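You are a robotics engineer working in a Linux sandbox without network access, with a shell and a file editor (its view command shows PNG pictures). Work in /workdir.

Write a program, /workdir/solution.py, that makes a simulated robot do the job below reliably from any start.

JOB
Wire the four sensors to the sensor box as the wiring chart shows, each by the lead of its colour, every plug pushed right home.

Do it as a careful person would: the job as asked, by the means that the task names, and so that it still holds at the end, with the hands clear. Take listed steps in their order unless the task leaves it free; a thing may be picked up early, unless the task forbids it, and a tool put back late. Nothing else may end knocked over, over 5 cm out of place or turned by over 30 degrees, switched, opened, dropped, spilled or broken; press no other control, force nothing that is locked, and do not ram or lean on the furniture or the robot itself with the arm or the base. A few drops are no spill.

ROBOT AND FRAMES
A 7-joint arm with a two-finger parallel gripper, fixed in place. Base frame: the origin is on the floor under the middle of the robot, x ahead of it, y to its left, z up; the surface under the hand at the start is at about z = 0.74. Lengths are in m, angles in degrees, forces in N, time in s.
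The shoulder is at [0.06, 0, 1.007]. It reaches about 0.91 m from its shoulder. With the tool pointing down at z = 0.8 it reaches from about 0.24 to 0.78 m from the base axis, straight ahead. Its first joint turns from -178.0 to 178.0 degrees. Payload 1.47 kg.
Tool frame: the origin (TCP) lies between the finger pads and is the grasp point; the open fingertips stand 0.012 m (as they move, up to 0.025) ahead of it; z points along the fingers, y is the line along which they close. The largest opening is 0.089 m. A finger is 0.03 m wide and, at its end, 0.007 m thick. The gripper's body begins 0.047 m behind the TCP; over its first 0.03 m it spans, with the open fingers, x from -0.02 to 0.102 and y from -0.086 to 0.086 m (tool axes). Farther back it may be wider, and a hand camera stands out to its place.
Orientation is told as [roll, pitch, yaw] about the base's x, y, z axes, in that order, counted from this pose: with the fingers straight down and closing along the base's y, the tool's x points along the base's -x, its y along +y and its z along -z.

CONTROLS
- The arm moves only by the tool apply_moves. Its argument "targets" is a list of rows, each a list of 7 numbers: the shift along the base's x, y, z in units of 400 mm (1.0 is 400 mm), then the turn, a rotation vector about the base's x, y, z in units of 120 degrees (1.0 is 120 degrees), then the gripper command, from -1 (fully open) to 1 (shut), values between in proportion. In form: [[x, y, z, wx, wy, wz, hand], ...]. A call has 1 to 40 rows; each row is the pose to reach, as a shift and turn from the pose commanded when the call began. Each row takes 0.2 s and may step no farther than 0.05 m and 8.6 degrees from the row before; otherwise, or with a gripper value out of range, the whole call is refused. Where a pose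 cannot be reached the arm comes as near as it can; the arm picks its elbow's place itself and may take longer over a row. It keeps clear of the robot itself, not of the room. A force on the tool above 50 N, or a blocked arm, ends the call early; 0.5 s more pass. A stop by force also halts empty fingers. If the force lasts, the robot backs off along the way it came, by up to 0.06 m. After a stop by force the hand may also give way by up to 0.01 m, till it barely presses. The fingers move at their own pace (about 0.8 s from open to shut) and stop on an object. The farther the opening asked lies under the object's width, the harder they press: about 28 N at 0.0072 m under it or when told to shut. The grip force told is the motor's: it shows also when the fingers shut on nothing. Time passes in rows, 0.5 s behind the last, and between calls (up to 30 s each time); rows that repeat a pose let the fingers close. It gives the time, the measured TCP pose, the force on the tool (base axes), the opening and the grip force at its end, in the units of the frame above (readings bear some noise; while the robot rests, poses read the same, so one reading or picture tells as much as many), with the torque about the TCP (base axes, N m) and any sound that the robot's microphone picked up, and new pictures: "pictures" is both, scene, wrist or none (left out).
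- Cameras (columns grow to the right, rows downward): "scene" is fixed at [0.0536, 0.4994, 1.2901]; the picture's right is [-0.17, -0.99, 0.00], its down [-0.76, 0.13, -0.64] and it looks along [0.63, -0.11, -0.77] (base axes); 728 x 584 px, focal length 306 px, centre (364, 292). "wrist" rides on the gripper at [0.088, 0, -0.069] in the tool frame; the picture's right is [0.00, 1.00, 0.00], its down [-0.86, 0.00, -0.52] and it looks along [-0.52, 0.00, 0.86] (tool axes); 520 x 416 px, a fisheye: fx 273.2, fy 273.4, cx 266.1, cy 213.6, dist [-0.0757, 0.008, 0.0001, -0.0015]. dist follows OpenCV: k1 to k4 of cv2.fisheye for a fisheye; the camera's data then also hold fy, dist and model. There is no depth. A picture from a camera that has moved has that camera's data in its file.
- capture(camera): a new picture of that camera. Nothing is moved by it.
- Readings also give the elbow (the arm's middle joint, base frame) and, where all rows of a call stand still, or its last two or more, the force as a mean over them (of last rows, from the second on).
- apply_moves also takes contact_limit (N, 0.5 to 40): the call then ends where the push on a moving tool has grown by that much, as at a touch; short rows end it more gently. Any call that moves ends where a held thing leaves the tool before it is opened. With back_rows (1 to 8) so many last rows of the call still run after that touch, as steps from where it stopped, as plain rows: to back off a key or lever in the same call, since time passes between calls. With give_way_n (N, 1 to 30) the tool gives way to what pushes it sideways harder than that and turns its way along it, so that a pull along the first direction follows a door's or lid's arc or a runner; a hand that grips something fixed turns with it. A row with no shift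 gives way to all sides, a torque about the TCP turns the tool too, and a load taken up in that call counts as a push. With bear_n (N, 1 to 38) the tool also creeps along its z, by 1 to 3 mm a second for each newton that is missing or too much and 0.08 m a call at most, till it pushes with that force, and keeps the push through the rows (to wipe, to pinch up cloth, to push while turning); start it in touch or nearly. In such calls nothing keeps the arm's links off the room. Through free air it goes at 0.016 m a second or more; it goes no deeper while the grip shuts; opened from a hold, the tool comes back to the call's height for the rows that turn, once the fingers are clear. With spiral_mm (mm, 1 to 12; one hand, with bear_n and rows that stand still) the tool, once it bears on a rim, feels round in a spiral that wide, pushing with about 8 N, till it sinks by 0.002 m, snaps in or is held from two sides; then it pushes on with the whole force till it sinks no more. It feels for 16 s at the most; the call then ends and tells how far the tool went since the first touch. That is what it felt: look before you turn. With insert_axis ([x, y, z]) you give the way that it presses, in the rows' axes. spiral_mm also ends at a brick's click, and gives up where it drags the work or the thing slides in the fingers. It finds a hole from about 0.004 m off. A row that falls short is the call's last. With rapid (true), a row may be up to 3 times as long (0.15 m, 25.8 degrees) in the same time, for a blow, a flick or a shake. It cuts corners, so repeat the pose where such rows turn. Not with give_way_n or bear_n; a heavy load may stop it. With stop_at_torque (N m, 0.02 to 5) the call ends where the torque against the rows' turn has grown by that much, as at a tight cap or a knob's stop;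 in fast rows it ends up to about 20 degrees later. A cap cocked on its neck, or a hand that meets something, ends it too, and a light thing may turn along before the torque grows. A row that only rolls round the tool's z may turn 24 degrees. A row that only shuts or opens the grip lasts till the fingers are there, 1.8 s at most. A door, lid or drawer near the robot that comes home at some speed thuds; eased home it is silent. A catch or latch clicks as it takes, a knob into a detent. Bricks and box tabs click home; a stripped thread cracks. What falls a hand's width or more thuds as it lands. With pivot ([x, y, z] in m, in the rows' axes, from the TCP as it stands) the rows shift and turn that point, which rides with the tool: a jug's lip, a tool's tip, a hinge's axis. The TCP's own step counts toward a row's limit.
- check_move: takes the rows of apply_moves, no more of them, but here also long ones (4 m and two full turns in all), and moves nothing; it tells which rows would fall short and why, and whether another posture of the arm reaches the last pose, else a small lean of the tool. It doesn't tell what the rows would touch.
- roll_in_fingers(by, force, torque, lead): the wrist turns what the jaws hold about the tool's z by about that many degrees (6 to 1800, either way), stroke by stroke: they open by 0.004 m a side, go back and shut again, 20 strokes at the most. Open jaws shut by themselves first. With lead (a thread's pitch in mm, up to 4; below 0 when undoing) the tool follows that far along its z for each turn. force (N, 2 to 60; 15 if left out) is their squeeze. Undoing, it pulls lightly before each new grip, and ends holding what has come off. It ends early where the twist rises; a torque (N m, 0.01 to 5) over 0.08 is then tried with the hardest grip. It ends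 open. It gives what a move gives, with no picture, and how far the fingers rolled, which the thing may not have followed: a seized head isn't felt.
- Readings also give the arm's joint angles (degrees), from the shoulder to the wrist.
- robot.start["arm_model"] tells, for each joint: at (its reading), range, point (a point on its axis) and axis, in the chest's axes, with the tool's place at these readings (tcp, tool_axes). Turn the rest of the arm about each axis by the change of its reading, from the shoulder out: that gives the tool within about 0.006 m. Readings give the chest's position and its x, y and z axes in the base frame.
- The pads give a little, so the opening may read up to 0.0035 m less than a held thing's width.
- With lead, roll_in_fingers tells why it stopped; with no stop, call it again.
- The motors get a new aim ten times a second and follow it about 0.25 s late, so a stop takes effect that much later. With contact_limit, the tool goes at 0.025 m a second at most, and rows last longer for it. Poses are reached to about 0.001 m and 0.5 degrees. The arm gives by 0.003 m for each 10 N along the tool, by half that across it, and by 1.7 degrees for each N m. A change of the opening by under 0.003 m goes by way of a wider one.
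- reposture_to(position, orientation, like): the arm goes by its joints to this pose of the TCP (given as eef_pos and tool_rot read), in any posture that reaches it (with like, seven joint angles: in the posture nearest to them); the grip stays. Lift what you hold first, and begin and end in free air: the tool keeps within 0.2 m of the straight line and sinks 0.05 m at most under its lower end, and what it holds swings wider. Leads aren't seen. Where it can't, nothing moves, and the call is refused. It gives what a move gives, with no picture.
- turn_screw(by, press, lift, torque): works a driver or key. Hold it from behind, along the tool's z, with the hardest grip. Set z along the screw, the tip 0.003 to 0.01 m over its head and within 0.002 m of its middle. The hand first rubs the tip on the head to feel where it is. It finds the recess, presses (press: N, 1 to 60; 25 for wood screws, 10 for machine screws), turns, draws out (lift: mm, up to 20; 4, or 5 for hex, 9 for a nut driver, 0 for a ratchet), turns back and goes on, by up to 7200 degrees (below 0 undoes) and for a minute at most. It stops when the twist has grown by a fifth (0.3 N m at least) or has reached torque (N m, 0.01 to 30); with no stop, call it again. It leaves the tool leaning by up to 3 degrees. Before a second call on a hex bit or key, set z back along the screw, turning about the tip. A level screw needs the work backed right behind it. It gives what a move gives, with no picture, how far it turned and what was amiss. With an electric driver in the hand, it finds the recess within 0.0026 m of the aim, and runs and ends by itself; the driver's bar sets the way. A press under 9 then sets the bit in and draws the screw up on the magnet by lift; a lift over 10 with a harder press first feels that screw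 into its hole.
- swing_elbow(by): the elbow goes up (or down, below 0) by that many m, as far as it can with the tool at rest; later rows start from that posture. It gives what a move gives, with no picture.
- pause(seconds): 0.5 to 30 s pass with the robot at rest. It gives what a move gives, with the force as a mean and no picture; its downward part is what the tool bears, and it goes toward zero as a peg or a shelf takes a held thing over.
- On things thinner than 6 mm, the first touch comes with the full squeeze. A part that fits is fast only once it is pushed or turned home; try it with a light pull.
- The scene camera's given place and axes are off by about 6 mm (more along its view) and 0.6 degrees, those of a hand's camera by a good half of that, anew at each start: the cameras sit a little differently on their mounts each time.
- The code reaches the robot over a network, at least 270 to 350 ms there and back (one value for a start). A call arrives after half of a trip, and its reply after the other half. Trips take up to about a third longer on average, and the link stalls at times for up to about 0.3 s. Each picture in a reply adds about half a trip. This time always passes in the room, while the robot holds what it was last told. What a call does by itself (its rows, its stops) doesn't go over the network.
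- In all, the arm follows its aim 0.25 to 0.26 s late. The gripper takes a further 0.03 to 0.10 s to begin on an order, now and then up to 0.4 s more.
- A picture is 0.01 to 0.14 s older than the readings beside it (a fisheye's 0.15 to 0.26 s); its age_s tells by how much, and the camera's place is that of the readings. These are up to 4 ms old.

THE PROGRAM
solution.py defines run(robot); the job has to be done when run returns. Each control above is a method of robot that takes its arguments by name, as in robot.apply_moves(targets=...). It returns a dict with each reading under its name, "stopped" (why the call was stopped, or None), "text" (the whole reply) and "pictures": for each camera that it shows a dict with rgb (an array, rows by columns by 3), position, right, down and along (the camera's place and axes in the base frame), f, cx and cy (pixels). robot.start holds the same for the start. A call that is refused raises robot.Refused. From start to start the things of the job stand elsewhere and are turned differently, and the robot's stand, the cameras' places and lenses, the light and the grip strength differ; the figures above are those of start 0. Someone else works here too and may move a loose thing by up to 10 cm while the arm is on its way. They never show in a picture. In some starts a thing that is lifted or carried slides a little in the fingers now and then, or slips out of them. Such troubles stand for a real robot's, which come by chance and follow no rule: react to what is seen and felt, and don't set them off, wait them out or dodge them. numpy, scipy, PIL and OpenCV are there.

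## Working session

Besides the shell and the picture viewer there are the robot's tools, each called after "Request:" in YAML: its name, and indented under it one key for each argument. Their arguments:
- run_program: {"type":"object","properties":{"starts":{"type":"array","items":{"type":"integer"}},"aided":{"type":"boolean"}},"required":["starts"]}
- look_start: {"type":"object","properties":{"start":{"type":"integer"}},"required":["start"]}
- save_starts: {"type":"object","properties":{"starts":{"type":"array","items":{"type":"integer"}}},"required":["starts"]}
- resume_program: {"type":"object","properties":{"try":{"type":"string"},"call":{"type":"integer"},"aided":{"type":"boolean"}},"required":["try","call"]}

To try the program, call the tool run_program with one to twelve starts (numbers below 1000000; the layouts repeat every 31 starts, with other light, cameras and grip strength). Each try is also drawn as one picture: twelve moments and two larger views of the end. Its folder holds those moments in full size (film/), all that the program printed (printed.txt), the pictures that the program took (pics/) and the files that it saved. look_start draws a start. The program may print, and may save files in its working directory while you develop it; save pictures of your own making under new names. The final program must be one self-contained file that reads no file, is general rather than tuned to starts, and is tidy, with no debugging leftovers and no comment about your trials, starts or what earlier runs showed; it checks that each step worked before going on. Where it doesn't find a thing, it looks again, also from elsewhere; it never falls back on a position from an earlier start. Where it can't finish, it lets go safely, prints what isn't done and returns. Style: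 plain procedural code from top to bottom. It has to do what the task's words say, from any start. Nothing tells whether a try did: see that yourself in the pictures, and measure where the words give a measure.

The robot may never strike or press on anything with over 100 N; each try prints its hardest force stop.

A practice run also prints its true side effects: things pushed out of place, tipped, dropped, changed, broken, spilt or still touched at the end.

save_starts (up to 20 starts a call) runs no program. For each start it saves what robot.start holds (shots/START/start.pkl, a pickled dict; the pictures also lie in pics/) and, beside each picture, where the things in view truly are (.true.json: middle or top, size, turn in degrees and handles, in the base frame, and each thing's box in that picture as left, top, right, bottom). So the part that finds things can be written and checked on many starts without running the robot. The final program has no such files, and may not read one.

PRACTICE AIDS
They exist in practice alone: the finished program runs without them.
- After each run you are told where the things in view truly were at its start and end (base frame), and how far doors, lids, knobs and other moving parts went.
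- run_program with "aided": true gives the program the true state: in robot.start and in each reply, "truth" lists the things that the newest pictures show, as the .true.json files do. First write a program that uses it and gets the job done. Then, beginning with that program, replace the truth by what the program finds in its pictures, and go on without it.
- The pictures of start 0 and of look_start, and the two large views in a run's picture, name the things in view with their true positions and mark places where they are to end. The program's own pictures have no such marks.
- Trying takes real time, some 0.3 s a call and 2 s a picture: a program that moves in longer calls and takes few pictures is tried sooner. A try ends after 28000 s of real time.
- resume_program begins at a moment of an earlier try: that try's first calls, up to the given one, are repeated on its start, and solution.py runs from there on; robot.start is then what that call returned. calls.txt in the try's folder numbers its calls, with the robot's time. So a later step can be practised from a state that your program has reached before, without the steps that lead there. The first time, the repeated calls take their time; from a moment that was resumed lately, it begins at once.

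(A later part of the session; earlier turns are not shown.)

```bash
cd /workdir && cat src/70_act.py
```

```text
# --------------------------------------------------- gripping and plugging

def see_nose(view, tip, axis):
    """The tip of the plug in the fingers, or None."""
    side = unit(np.cross(axis, view.place - tip))
    slides = np.arange(-0.010, 0.0251, 0.0005)

    def brightness(spots):
        points = np.array([tip + (slides[:, None] + a / 1000) * axis + b / 1000 * side for a, b in spots])
        return sample(np.minimum(view.bright, 0.6), project(view, points)).mean(0)

    contrast = (brightness([(2, -2), (2, 2), (-2, -6.5), (-2, 6.5), (-5, -6.5), (-5, 6.5)])
                - brightness([(-1.5, -2), (-1.5, 2), (-5, -2.5), (-5, 2.5)]))
    if contrast.max() < 0.17:
        return None
    tip = tip + slides[contrast.argmax()] * axis
    for _ in range(2):
        points, outward, of_nose = plug_outline(view, tip, axis)
        pixels, normals, found = find_edges(view, "green", tip, axis, 0.002)
        here = project(view, points)
        misses = ((pixels - here) * normals).sum(1) / ((project(view, points + 0.001 * outward) - here) * normals).sum(1)
        groups = [misses[found & of_nose & (outward @ way > 0.9)] / 1000 for way in (axis, side, -side)]
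        if min(len(group) for group in groups) == 0:
            return None
        ahead, right, left = (np.median(group) for group in groups)
        tip = tip + ahead * axis + (right - left) / 2 * side
    return tip


def hand_view(job, view):
    view = colour_view(job, view)
    view.free = np.ones_like(view.seen)
    return view


def let_go(job, opening=WORK_OPENING):
    """Open the fingers and rise clear of the devices."""
    set_opening(job, opening, rows=4)
    place, axes = tool_pose(job)
    shift(job, -0.012 * axes[:, 2], step=0.006, hold=0, contact_limit=8)
    shift(job, (job.row.origin[2] + 0.17 - place[2]) * UP)


def pick_up(job, scene, grip):
    """Grip a plug; gives how it sits in the fingers, or None with the hand empty."""
    plug = levelled(job, grip.plug)
    place, axes = grip_pose(plug, grip.lean, grip.turn, grip.roll)
    go_by_joints(job, place + 0.15 * UP, axes)
    job.opening = grip.opening
    move(job, [(place + 0.06 * UP, axes)], hold=3, pictures="wrist")
    view = mark_free(job, colour_view(job, latest_view(job)))
    plug = levelled(job, fit_plug([*scene.views, view], plug.colour, plug.tip, plug.axis))
    plug = levelled(job, fit_plug([view], plug.colour, plug.tip, plug.axis, firmness=100))
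    if plug.score < 0.5 or np.linalg.norm(plug.middle - grip.plug.middle) > 0.005:
        print("   hover", round(plug.score, 2), ((plug.middle - grip.plug.middle) * 1000).round(1))  # dev
        shift(job, 0.09 * UP)
        return None
    if not close_on_plug(job, *grip_pose(plug, grip.lean, grip.turn, grip.roll), pictures="wrist"):
        let_go(job, grip.opening)
        return None
    view = hand_view(job, latest_view(job))
    axis = view.tool_axes @ lean_axes(grip.lean)[0]
    tip = see_nose(view, plug.middle + BODY_MIDDLE * axis, axis)
    tip = plug.middle + BODY_MIDDLE * axis if tip is None else tip
    return SimpleNamespace(colour=plug.colour, lean=grip.lean, tip=(tip - view.tool_place) @ view.tool_axes)


def close_on_plug(job, place, axes, limit=4, **options):
    """Come down to a pose and shut the fingers; whether they then hold a plug."""
    settle(job, place + 0.025 * UP, axes, within=0.001)
    move(job, [(place, axes)], step=0.005, contact_limit=limit)
    if tool_pose(job)[0][2] - place[2] > 0.004:
        print("   short", round(tool_pose(job)[0][2] - place[2], 4))  # dev
        return False
    set_opening(job, 0.0, rows=5, **options)
    if not holds_plug(job): print("   width", job.reading["gripper_width"])  # dev
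    return holds_plug(job)


def holds_plug(job):
    return job.opening == 0 and 0.012 < job.reading["gripper_width"] < 0.0172


def holding_pose(held, tip, heading):
    """The tool's pose that puts the held plug's tip here, level and pointing this way."""
    axes = hand_axes(heading, held.lean)
    return tip - axes @ held.tip, axes


def hand_attitude(job):
    """The heading and the lean of the hand."""
    axes = tool_pose(job)[1]
    return heading_of(axes[:, 0]), np.degrees(np.arcsin(axes[2, 0]))


def carry(job, goal, heading, lean, height):
    """Lift what is held over the other leads and bring the hand to a place; False where something holds it back."""
    place, axes = tool_pose(job)
    start_heading, start_lean = hand_attitude(job)
    turn = turn_between(start_heading, heading, place)
    poses = [(place + 0.05 * UP, axes)]
    for share, turned in ((0.1, 0), (0.25, 0.1), (0.5, 0.4), (0.75, 0.7), (1, 1)):
        between = place + job.row.axes @ ((goal - place) @ job.row.axes * [share, min(2 * share, 1), 0])
        between[2] = job.row.origin[2] + height
        poses.append((between, hand_axes(start_heading + turned * turn, start_lean + turned * (lean - start_lean))))
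    return move(job, [*poses, (goal, hand_axes(heading, lean))], step=0.025, contact_limit=PULL_LIMIT)


def carry_hanging(job, held, landing, goal):
    """Lift the whole lead clear, land its other plug, and lay the cable on the way to the goal."""
    place, axes = tool_pose(job)
    heading, lean = hand_attitude(job)
    turn, across = turn_between(heading, job.row.heading, place), to_row(job.row, place)[0]
    over = landing.tip + [0, HANG_BEHIND + 0.01 * min(job.setbacks[held.colour], 4), 0]
    stations = [((across, -0.11, 0.28), 0, lean), ((across, -0.11, 0.38), 0.5, 30), ((across, -0.11, 0.54), 1, 45),
                ((*over[:2], 0.54), 1, 45), ((*over[:2], 0.43), 1, 40),
                (((over[0] + landing.bend[0]) / 2, -0.12, 0.31), 1, 30), ((landing.bend[0], -0.15, 0.20), 1, held.lean)]
    poses = [(from_row(job.row, spot), hand_axes(heading + share * turn, tilt)) for spot, share, tilt in stations]
    return move(job, [(place + 0.06 * UP, axes), *poses, goal], step=0.025, contact_limit=PULL_LIMIT)


def put_down(job):
    """Lower what the fingers hold till it rests, and let go."""
    place, axes = tool_pose(job)
    lowest = (place + axes @ [-FINGER_HALF_WIDTH, 0, FINGER_END])[2]
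    shift(job, (job.row.origin[2] + 0.004 - lowest) * UP, step=0.005, contact_limit=3)
    let_go(job)


def move_aside(job, scene, colour, middle, axis, from_plug):
    """Put the held lead down so that its plug lies clear; the fingers hold it so far from that plug."""
    place, (heading, lean) = tool_pose(job)[0], hand_attitude(job)
    travel, turn = free_place(job, scene, colour, place, middle, axis, CABLE_LENGTH - from_plug)
    print("   aside", (travel @ job.row.axes * 1000).round(), turn)  # dev
    height = min(0.08 + 1.2 * from_plug, 0.33 if tether(job, colour) is None else 0.14)
    spot = (place + travel) * [1, 1, 0] + job.row.origin[2] * UP
    hover = spot + from_plug * level(heading_of(axis) + turn) + height * UP
    if carry(job, hover, heading + turn, lean, height):
        move(job, [(spot + 0.06 * UP, hand_axes(heading + turn, lean))], step=0.025, contact_limit=PULL_LIMIT)
    else: print("   held back")  # dev
    put_down(job)


def lay_out(job, scene, grip):
    """Take a lead by its cable and lay it so that its plug can be gripped."""
    go_by_joints(job, grip.place + 0.15 * UP, grip.axes)
    job.opening = CABLE_OPENING
    settle(job, grip.place + 0.05 * UP, grip.axes, within=0.001)
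    if not move(job, [(grip.place, grip.axes)], step=0.005, contact_limit=3):
        shift(job, 0.0005 * UP)
    set_opening(job, 0.0, rows=5)
    if not 0.0008 < job.reading["gripper_width"] < 0.007:
        print("   cable width", job.reading["gripper_width"], round((tool_pose(job)[0] - grip.place)[2] * 1000, 1))  # dev
        job.missed.append(grip.middle)
        let_go(job)
    elif grip.from_plug < 0.1:
        move_aside(job, scene, grip.colour, grip.plug.middle, grip.plug.axis, grip.from_plug)
    else:
        toward = job.row.origin if grip.plug is None else grip.plug.middle
        axis, from_plug = level(heading_of(toward - grip.middle)), min(grip.from_plug, CABLE_LENGTH / 2)
        move_aside(job, scene, grip.colour, grip.middle + (from_plug + 0.02) * axis, axis, from_plug)


def tip_offset(job, held, socket):
    """Where the held plug's tip is from a socket's mouth, in row coordinates."""
    place, axes = tool_pose(job)
    return (place + axes @ held.tip - job.sockets[socket]) @ job.row.axes


def measure_in_hand(job, held, socket):
    """Measure the held plug's tip anew, trying against other backgrounds where it doesn't stand out."""
    for aside in ((0, 0, 0), (0.02, -0.015, 0.01), (-0.02, -0.03, 0.01)):
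        pose = holding_pose(held, job.sockets[socket] + job.row.axes @ (STAND_OFF + aside), job.row.heading)
        move(job, [pose], step=0.01, hold=3, pictures="wrist")
        view = hand_view(job, latest_view(job))
        tip = see_nose(view, view.tool_place + view.tool_axes @ held.tip, view.tool_axes @ lean_axes(held.lean)[0])
        if tip is not None:
            moved = (tip - view.tool_place) @ view.tool_axes - held.tip  # dev
            if np.linalg.norm(moved) > 0.0015 or any(aside): print("   nose", aside, (moved * 1000).round(1))  # dev
            held.tip = (tip - view.tool_place) @ view.tool_axes
            return
    print("   no nose", view.opening)  # dev


def find_hole(job, held, socket):
    """Try the nose on the socket, from the middle outward; gives the line on which it went in, or None."""
    ahead = job.row.axes[:, 1]
    for across, up in PECKS:
        tip = job.sockets[socket] + job.row.axes @ [across, -3.5, up] / 1000
        settle(job, *holding_pose(held, tip, job.row.heading))
        shift(job, 0.010 * ahead, step=0.001, contact_limit=7)
        if tip_offset(job, held, socket)[1] > 0.0018:
            if (across, up) != PECKS[0]: print("   peck", across, up)  # dev
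            return np.array([across, 0, up]) / 1000
        shift(job, -0.004 * ahead)
    print("   no hole", (tip_offset(job, held, socket) * 1000).round(1))  # dev
    return None


def push_home(job, held, socket, line, fresh):
    """Push the plug along this line, harder than it takes to slide it in; gives the depth reached.

    A fresh plug has yet to snap in, and is pushed on for longer till it does.
    """
    ahead, hard = job.row.axes[:, 1], 0
    job.snapped = False
    for _ in range(12):
        drift = (tip_offset(job, held, socket) - line) * [1, 0, 1]
        shift(job, 0.0025 * ahead - 0.5 * job.row.axes @ drift, step=0.001, hold=2)
        hard += -force_on_tool(job) @ ahead > HOME_FORCE
        if hard > (3 if fresh and not job.snapped else 0):
            break
    depth = tip_offset(job, held, socket)[1]
    for _ in range(2):
        shift(job, 0.0003 * force_on_tool(job), hold=2)
    return depth


def plug_in(job, held, socket, landing):
    """Take the held plug to its socket and push it home; False with the plug still loose."""
    ahead, mouth = job.row.axes[:, 1], job.sockets[socket]
    goal = holding_pose(held, mouth + job.row.axes @ STAND_OFF, job.row.heading)
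    if landing is not None: print("   landing", (landing.tip * 1000).round()[:2], round(landing.score, 3))  # dev
    arrived = carry(job, goal[0], job.row.heading, held.lean, 0.12) if landing is None else carry_hanging(
        job, held, landing, goal)
    if not (arrived and holds_plug(job)):
        print("   carry stopped", job.reading["stopped"], (to_row(job.row, tool_pose(job)[0]) * 1000).round())  # dev
        return False
    measure_in_hand(job, held, socket)
    move(job, [holding_pose(held, mouth - 0.008 * ahead, job.row.heading)], step=0.01, contact_limit=6)
    line = find_hole(job, held, socket)
    if line is not None:
        depth = push_home(job, held, socket, line, fresh=True)
        if not job.snapped: print("   no snap", depth)  # dev
        if job.snapped or depth > SEATED_DEPTH - 0.001:
            return True
    shift(job, -0.03 * ahead, step=0.003)
    return False


def grip_in_socket(job, socket):
    """Grip the plug that is in a socket; gives how it sits in the fingers, or None with the hand still down."""
    ahead = job.row.axes[:, 1]
    tip = seated_tip(job, socket)
    place, axes = grip_pose(SimpleNamespace(middle=tip - (BODY_MIDDLE + 0.002) * ahead, axis=ahead), 20)
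    job.opening = WORK_OPENING
    if np.linalg.norm(tool_pose(job)[0] - place) > 0.2:
        go_by_joints(job, place + 0.13 * UP, axes)
    move(job, [(place + 0.07 * UP, axes)])
    if not close_on_plug(job, place, axes, limit=8):
        return None
    return SimpleNamespace(colour=job.plugged[socket], lean=20, tip=(tip - place) @ axes)


def press_again(job, socket):
    """Push a plug that is in till it goes no farther; False if the socket turns out to be empty."""
    for _ in range(2):
        held = grip_in_socket(job, socket)
        if held is None:
            empty = job.reading["gripper_width"] < 0.012
            let_go(job)
            return not empty
        start = tip_offset(job, held, socket)
        gained = push_home(job, held, socket, start, fresh=False) - start[1]
        print("   press", socket, round(gained * 1000, 1), job.snapped) if gained > 0.002 or job.snapped else 0  # dev
        let_go(job)
        if gained < 0.004:
            break
    return True


def pull_out(job, socket):
    """Unplug a plug and keep hold of it; None with the hand empty."""
    held = grip_in_socket(job, socket)
    if held is not None:
        shift(job, -0.035 * job.row.axes[:, 1], step=0.002, contact_limit=30)
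        print("   pulled", (tip_offset(job, held, socket) * 1000).round(1), job.reading["gripper_width"])  # dev
        if tip_offset(job, held, socket)[1] < -0.005 and holds_plug(job):
            del job.plugged[socket]
            return held
    let_go(job)
    return None
```

```bash
cd /workdir && cat src/90_run.py src/60_plan.py
```

```text
# ----------------------------------------------------------------- the job

def fit_held_plug(job, scene, held, socket, landing):
    """Plug in the held plug; where that fails, put it down again."""
    if plug_in(job, held, socket, landing):
        job.plugged[socket] = held.colour
        job.missed.clear()
        job.pressed.discard(socket)
        let_go(job)
        return
    job.setbacks[held.colour] += 1
    if job.reading["gripper_width"] < 0.002:
        let_go(job)
        return
    place, axes = tool_pose(job)
    axis = axes @ lean_axes(held.lean)[0]
    move_aside(job, scene, held.colour, place + axes @ held.tip - BODY_MIDDLE * axis, axis, 0.0)


def work_on(job, scene, grip):
    """Take one step: lay a lead out, plug in a loose plug, or lay a half-done lead afresh."""
    if grip.kind == "cable":
        print("cable", grip.colour, (to_row(job.row, grip.middle) * 1000).round(), round(grip.from_plug, 3), round(grip.cost, 1))  # dev
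        job.moves[grip.colour] += 1
        lay_out(job, scene, grip)
    elif grip.kind == "plug":
        print(grip.colour, SOCKET_NAMES[grip.socket], (to_row(job.row, grip.plug.tip) * 1000).round(), round(wrap(heading_of(grip.plug.axis) - job.row.heading)), round(grip.cost, 1), 'R' * bool(grip.roll))  # dev
        held = pick_up(job, scene, grip)
        if held is None:
            job.missed.append(grip.plug.middle)
        else:
            fit_held_plug(job, scene, held, grip.socket, grip.landing)
    else:
        print("afresh", grip.colour)  # dev
        job.moves[grip.colour] = 0
        job.setbacks[grip.colour] += 2
        job.missed += [plug.middle for plug in scene.plugs if plug.colour == grip.colour]
        socket = seated_socket(job, grip.colour)
        held = pull_out(job, socket)
        if held is not None:
            fit_held_plug(job, scene, held, socket, plan_landing(job, scene, grip.colour, socket))


def wire_up(job):
    """Look, take the best step, and look again, till every plug is in and has been pressed home once more."""
    for _ in range(ROUNDS):
        print(_, end=" ")  # dev
        scene = look_over_bench(job)
        all_in = len(job.plugged) == len(SOCKET_PLACES)
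        to_press = [socket for socket in sorted(job.plugged) if socket not in job.pressed
                    and (all_in or socket in scene.doubtful)]
        if to_press:
            print("press", to_press, [job.seat[s] for s in scene.doubtful])  # dev
            for socket in to_press:
                job.pressed.add(socket)
                if not press_again(job, socket):
                    del job.plugged[socket]
        elif all_in:
            return
        else:
            grip = choose_grip(job, scene)
            if grip is None:
                raise GiveUp("no lead can be gripped")
            work_on(job, scene, grip)
    raise GiveUp("too many steps failed")


def run(robot):
    job = SimpleNamespace(robot=robot, reading=robot.start, opening=FULL_OPENING, snapped=False, mount=np.zeros(6),
                          plugged={}, pressed=set(), missed=[], setbacks=dict.fromkeys(LEADS, 0),
                          moves=dict.fromkeys(LEADS, 0))
    job.seat = {}  # dev
    find_row(job)
    views = survey_sockets(job)
    job.robot.saved = dict(row=job.row, mount=job.mount, sockets=job.sockets)  # dev
    job.wiring = find_wiring(job, views[0])
    wire_up(job)
    print(len(job.plugged), [float(x[0]) for x in job.seat.values()], min(x[1] for x in job.seat.values()))  # dev


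# ---------------------------------------------------------- choosing grips

def plug_skin(tip, axis):
    """Points on a plug's surface."""
    side = unit(np.cross(axis, UP))
    angles = np.arange(5)[:, None] * np.pi / 4
    ring = np.cos(angles) * side + np.sin(angles) * np.cross(side, axis)
    return np.concatenate([tip - back * axis + ring * (BODY_RADIUS if NOSE_END < back < BODY_END else NOSE_RADIUS)
                           for back in np.arange(0, PLUG_END, 0.004)])


def fixed_points(job):
    """Points on the devices and on the plugs that sit in them."""
    parts = [plug_skin(seated_tip(job, socket), job.row.axes[:, 1]) for socket in job.plugged]
    for low, high in DEVICE_BLOCKS:
        spans = [np.linspace(a, b, int((b - a) / 0.005) + 2) for a, b in zip(low, high)]
        points = np.stack(np.meshgrid(*spans), -1).reshape(-1, 3)
        parts.append(from_row(job.row, points[block_distance(points, low, high) > -1e-6]))
    return np.concatenate(parts)


def clearances(points, place, axes, opening):
    """How far each point is from the hand at this pose."""
    local = (points - place) @ axes
    return np.min([block_distance(local, *block) for block in hand_blocks(opening)], axis=0)


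def crowding(points, place, axes, opening):
    """How much of these loose things the fingers would land on or shut on."""
    local = (points - place) @ axes
    between = ((-FINGER_HALF_WIDTH, -opening / 2, -0.047), (FINGER_HALF_WIDTH, opening / 2, FINGER_END))
    gaps = np.minimum(clearances(points, place, axes, opening), block_distance(local, *between))
    return float(np.clip(1 - gaps / 0.002, 0, 1).sum())


def lies_flat(job, plug):
    return plug.middle[2] - job.row.origin[2] < LYING_HEIGHT + 0.0018 and abs(plug.axis[2]) < 0.16


def grip_pose(plug, lean, turn=0, roll=0):
    """The tool's pose for gripping a plug's body, with the camera over its nose."""
    pitch = np.degrees(np.arcsin(plug.axis[2]))
    axes = hand_axes(heading_of(plug.axis) + turn, lean + pitch, roll)
    along, up = lean_axes(lean)
    under = GRIP_UNDER - 0.002 * bool(roll)
    middle = [-FINGER_HALF_WIDTH, 0, FINGER_END] + under * up + (GRIP_BACK - BODY_MIDDLE) * along
    return plug.middle - axes @ middle, axes


def lean_axes(lean):
    """A level plug's axis and the upward direction, in the frame of a hand that leans so much."""
    sin, cos = np.sin(np.radians(lean)), np.cos(np.radians(lean))
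    return np.array([cos, 0, sin]), np.array([sin, 0, -cos])


def levelled(job, plug):
    """The plug, set exactly on the bench if it lies about flat."""
    if not lies_flat(job, plug):
        return plug
    middle, axis = np.array([*plug.middle[:2], job.row.origin[2] + LYING_HEIGHT]), level(heading_of(plug.axis))
    return SimpleNamespace(**{**vars(plug), "middle": middle, "axis": axis, "tip": middle + BODY_MIDDLE * axis})


def loose_points(scene, plug):
    """Points on the other loose plugs, and points on the cables apart from this plug."""
    skins = [plug_skin(other.tip, other.axis) for other in scene.plugs if other is not plug]
    own = scene.cables[plug.colour]
    back = np.clip((plug.tip - own) @ plug.axis, 0, PLUG_END + 0.015)
    cables = [own[np.linalg.norm(own - plug.tip + back[:, None] * plug.axis, axis=1) > 0.016]]
    cables += [points for colour, points in scene.cables.items() if colour != plug.colour]
    return np.reshape(skins, (-1, 3)), np.concatenate(cables)


def failed_near(job, point):
    """How many grips have failed at about this point."""
    return sum(np.linalg.norm(point - spot) < 0.015 for spot in job.missed)


def wrist_reaches(place, axes):
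    return abs(wrap(heading_of(axes[:, 0]) - heading_of(place))) < 169


def near_to(points, middle, radius):
    return points[np.linalg.norm(points - middle, axis=1) < radius]


def plan_grip(job, scene, plug):
    """The cheapest way to grip a plug, or None where the hand has no room."""
    fixed = near_to(fixed_points(job), plug.middle, 0.2)
    plugs, cables = (near_to(points, plug.middle, 0.1) for points in loose_points(scene, plug))
    grips = []
    for lean, turn, roll in itertools.product((20, 30), (0, -12, 12), (0, -12, 12)):
        opening = WORK_OPENING + 0.003 * bool(turn)
        place, axes = grip_pose(levelled(job, plug), lean, turn, roll)
        cost = (0.6 * crowding(plugs, place, axes, opening) + 0.15 * crowding(cables, place, axes, opening)
                + abs(turn) / 8 + abs(roll) / 5 + (lean - 20) / 10 + 5 * failed_near(job, plug.middle))
        if cost < 6.5 and wrist_reaches(place, axes):
            grips.append(SimpleNamespace(kind="plug", colour=plug.colour, plug=plug, place=place, axes=axes, lean=lean,
                                         turn=turn, roll=roll, opening=opening, cost=cost))
    return next((grip for grip in sorted(grips, key=lambda grip: grip.cost)
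                 if clearances(fixed, grip.place, grip.axes, grip.opening).min(initial=1) > 0.003), None)


def seated_socket(job, colour):
    """A socket that holds a plug of this lead, or None."""
    return next((socket for socket, plugged in job.plugged.items() if plugged == colour), None)


def tether(job, colour):
    """Where the cable leaves the lead's plug that is in, or None."""
    socket = seated_socket(job, colour)
    return None if socket is None else seated_tip(job, socket) - PLUG_END * job.row.axes[:, 1]


def trace_cable(points, plug):
    """The cable's course from a plug on, and the length of cable up to each point of it."""
    path, way = [plug.tip - PLUG_END * plug.axis], unit(-plug.axis[:2])
    for _ in range(50):
        offsets = points - path[-1]
        far = np.linalg.norm(offsets[:, :2], axis=1) + 1e-9
        straight = offsets[:, :2] @ way / far
        for reach, cone in ((0.012, 0.6), (0.024, 0.85), (0.04, 0.93)):
            ahead = (far > 0.005) & (far < reach) & (straight > cone) & (np.abs(offsets[:, 2]) < 0.008 + far)
            if ahead.sum() > 1:
                break
        else:
            break
        path.append(np.average(points[ahead], axis=0, weights=np.exp(8 * straight[ahead])))
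        way = unit(0.4 * way + 0.6 * unit((path[-1] - path[-2])[:2]))
    return np.array(path), np.cumsum(np.linalg.norm(np.diff(path, axis=0, prepend=path[:1]), axis=1))


def socket_for(job, scene, plug):
    """The socket for this plug, such that the bend in the lead does not have to turn over."""
    left, right = sorted(job.wiring[plug.colour])
    if left in job.plugged or right in job.plugged:
        return right if left in job.plugged else left
    path, length = trace_cable(scene.cables[plug.colour], plug)
    bend = wrap(np.diff([heading_of(step) for step in np.diff(path[(length > 0.1) & (length < 0.3)], axis=0)])).sum()
    if abs(bend) < 90:
        others = [other.middle for other in scene.plugs if other.colour == plug.colour and other is not plug]
        bend = np.cross(others[0] - plug.middle, plug.axis)[2] if others else 0
    return right if bend < 0 else left


def plan_cable_grip(job, scene, colour):
    """Where to take a lead by its cable, as near as may be to a loose plug; None where nowhere."""
    points, anchor = scene.cables[colour], tether(job, colour)
    plugs = [plug for plug in scene.plugs if plug.colour == colour]
    from_plug, owners = np.full(len(points), 0.25), np.full(len(points), None)
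    for plug in plugs:
        path, length = trace_cable(points, plug)
        gaps = cdist(points, path)
        along = np.where(gaps.min(1) < 0.008, length[gaps.argmin(1)], np.inf)
        owners[along < from_plug] = plug
        from_plug = np.minimum(from_plug, along)
    if anchor is not None:
        from_plug[(from_plug > 0.13) | (np.linalg.norm(points - anchor, axis=1) < 0.06)] = np.inf
    fixed, grips = fixed_points(job), []
    loose = np.concatenate([np.zeros((0, 3))] + [plug_skin(plug.tip, plug.axis) for plug in scene.plugs]
                           + [cable for other, cable in scene.cables.items() if other != colour])
    for index in np.argsort(from_plug)[:np.isfinite(from_plug).sum():2]:
        section = near_to(points, points[index], 0.016)
        middle = section.mean(0)
        _, spread, ways = np.linalg.svd(section - middle)
        if (len(section) < 7 or np.ptp(section @ ways[0]) < 0.02 or spread[1] > 0.35 * spread[0]
                or abs(ways[0, 2]) > 0.45):
            continue
        beside = points[np.linalg.norm(np.cross(points - middle, ways[0]), axis=1) > 0.007]
        near = near_to(np.concatenate([loose, beside]), middle, 0.08)
        place = middle + (FINGER_END + max(0.0005 - to_row(job.row, middle)[2], -0.007)) * UP
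        for way in (ways[0], -ways[0]):
            axes = hand_axes(heading_of(way), 0)
            room = clearances(near_to(fixed, middle, 0.2), place, axes, CABLE_OPENING).min(initial=1)
            if room > 0.004 and wrist_reaches(place, axes):
                cost = (0.5 * crowding(near, place, axes, CABLE_OPENING) + 40 * abs(from_plug[index] - 0.03)
                        + abs(wrap(heading_of(way) - job.row.heading)) / 180 + 10 * failed_near(job, middle))
                grips.append(SimpleNamespace(kind="cable", colour=colour, plug=owners[index], middle=middle, place=place,
                                             axes=axes, from_plug=from_plug[index], cost=cost))
    return min(grips, key=lambda grip: grip.cost, default=None)


def room_for_plug(job, scene, colour, middles, way):
    """How clear of the other leads a plug would lie at these places, all in row coordinates."""
    seated = [seated_tip(job, socket) - back * job.row.axes[:, 1] for socket in job.plugged for back in (0.025, 0.05)]
    others = to_row(job.row, np.concatenate(
        [points for other, points in scene.cables.items() if other != colour]
        + [plug_skin(plug.tip, plug.axis)[::5] for plug in scene.plugs if plug.colour != colour]
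        + [np.reshape([*seated, *job.missed, job.row.origin], (-1, 3))]))
    gaps = [cdist((middles + along * way)[:, :2], others[:, :2]) - 0.4 * others[:, 2] for along in (-0.02, 0, 0.02)]
    return np.minimum(np.min(gaps, axis=(0, 2)), 0.04)


def plan_landing(job, scene, colour, socket):
    """Where the hanging plug is to land when the other goes into this socket, and where the lead's bend will lie."""
    side = 1 if socket == min(job.wiring[colour]) else -1
    slides, landings = np.linspace(-0.05, 0.05, 11), []
    bends = np.column_stack([SOCKET_PLACES[socket] + slides, np.full(11, -0.235), np.zeros(11)])
    for angle in range(30, 61, 5):
        way = level(90 - side * angle)
        tips = bends + HALF_LEAD * way
        score = (room_for_plug(job, scene, colour, tips - BODY_MIDDLE * way, way) - 0.08 * np.abs(slides)
                 - abs(angle - 45) / 5000 - np.maximum(np.abs(tips[:, 0]) - 0.27, 0))
        best = score.argmax()
        landings.append(SimpleNamespace(tip=tips[best], bend=bends[best], score=score[best]))
    return max(landings, key=lambda landing: landing.score)


def free_place(job, scene, colour, held, middle, axis, slack):
    """The shortest move and turn of a lead, held at this point, that leaves its plug lying clear."""
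    held, middle, axis = to_row(job.row, held), to_row(job.row, middle), axis @ job.row.axes
    spots = plane_points([-0.25, -0.085, 0], [0.01, 0, 0], [0, -0.01, 0], 53, 12).reshape(-1, 3)
    anchor, moves = tether(job, colour), []
    for turn in (0, 25, -25, 50, -50):
        spin = Rotation.from_euler("z", turn, degrees=True)
        way, holds = level(heading_of(axis) + turn), spots + spin.apply(held - middle) * [1, 1, 0]
        travel = (holds - held) * [1, 1, 0]
        score = room_for_plug(job, scene, colour, spots, way) - 0.05 * np.linalg.norm(travel, axis=1) - abs(turn) / 15000
        score -= np.maximum(block_distance(holds, (-0.29, -0.21, -1), (0.30, -0.07, 1)), 0)
        if anchor is None:
            score -= 0.3 * np.maximum(block_distance(spots - HALF_LEAD * way, (-0.31, -0.23, -1), (0.33, 0, 1)), 0)
            score -= 0.05 * np.maximum(-travel @ axis, 0)
        else:
            score -= np.maximum(np.linalg.norm(from_row(job.row, holds) - anchor, axis=1) + 0.08 - slack, 0)
            score -= abs(wrap(heading_of(way) - 90)) / 30000
        moves.append((score.max(), job.row.axes @ travel[score.argmax()], turn))
    return max(moves, key=lambda move: move[0])[1:]


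def lead_points(scene, colour):
    """Points along a lead's cable and its loose plugs."""
    backs = np.arange(0.002, PLUG_END, 0.003)[:, None]
    return np.concatenate([scene.cables[colour]]
                          + [plug.tip - backs * plug.axis for plug in scene.plugs if plug.colour == colour])


def holds_down(job, other, lead):
    """Whether another lead lies on this one; of two that are woven together, the outer one counts as on top."""
    above, below = np.nonzero(cdist(other[:, :2], lead[:, :2]) < 0.008)
    if len(above) == 0:
        return False
    over = np.clip(other[above, 2] - lead[below, 2], -0.005, 0.005).sum() / (len(above) + 10)
    return over > 0.0008 * np.sign((other.mean(0) - lead.mean(0)) @ job.row.axes[:, 1])


def wired_course(job, colour):
    """Where a lead's cable will lie once both its plugs are in, in the plane of the bench."""
    left, right = np.sort(SOCKET_PLACES[list(job.wiring[colour])])
    half, share = (right - left) / 2, np.linspace(-1, 1, 81)
    depth = 0.92 * np.sqrt(max(CABLE_LENGTH ** 2 / 4 - half ** 2, 0)) * np.sqrt(1 - np.abs(share))
    return from_row(job.row, np.column_stack([left + half + half * share, -0.044 - depth, 0 * share]))[:, :2]


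def order_costs(job, points, grips):
    """For each loose lead, how much the others will be in each other's way if it is wired first."""
    colours = list(points)
    courses = {colour: wired_course(job, colour) for colour in colours}
    pairs = list(itertools.permutations(colours, 2))
    crosses = {(a, b): cdist(courses[a], points[b][:, :2]).min() < 0.01 for a, b in pairs}
    pinned = {(a, b): holds_down(job, points[b], points[a]) for a, b in pairs}
    costs = dict.fromkeys(colours, np.inf)
    for order in itertools.permutations(colours):
        cost = 0
        for k, colour in enumerate(order):
            crossings = sum(crosses[earlier, colour] for earlier in order[:k])
            covered = all(any(cdist(courses[earlier], grip.plug.middle[None, :2]).min() < 0.025 for earlier in order[:k])
                          for grip in grips[colour])
            cost += crossings * (6 if covered else 1) + 30 * any(pinned[colour, later] for later in order[k + 1:])
        costs[order[0]] = min(costs[order[0]], cost)
    return costs


def choose_grip(job, scene):
    """The next step: a grip on a plug or on a cable, or laying a half-done lead afresh; None if there is none."""
    count = {colour: list(job.plugged.values()).count(colour) for colour in LEADS}
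    grips = {colour: list(filter(None, (plan_grip(job, scene, plug) for plug in scene.plugs if plug.colour == colour)))
             for colour in LEADS if count[colour] < 2}
    loose = {colour: lead_points(scene, colour) for colour in grips if count[colour] == 0}
    ranks = order_costs(job, {colour: points for colour, points in loose.items() if len(points)}, grips)
    ranks = {colour: cost - min(ranks.values()) for colour, cost in ranks.items()}
    ranks.update({colour: -20 for colour in grips if count[colour] == 1})
    ranked = []
    for colour, rank in ranks.items():
        rank += 1.5 * job.setbacks[colour]
        if count[colour]:
            ranked.append((rank + 14, SimpleNamespace(kind="afresh", colour=colour)))
        for grip in grips[colour]:
            grip.socket = socket_for(job, scene, grip.plug)
            grip.landing = None if count[colour] else plan_landing(job, scene, colour, grip.socket)
            ranked.append((rank + 0.5 * grip.cost + (0 if count[colour] else 4 - 100 * grip.landing.score), grip))
        cable = None if grips[colour] else plan_cable_grip(job, scene, colour)
        if cable is not None:
            ranked.append((rank + 7 + 0.5 * cable.cost + 2 * job.moves[colour], cable))
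    return min(ranked, key=lambda entry: entry[0], default=(0, None))[1]
```

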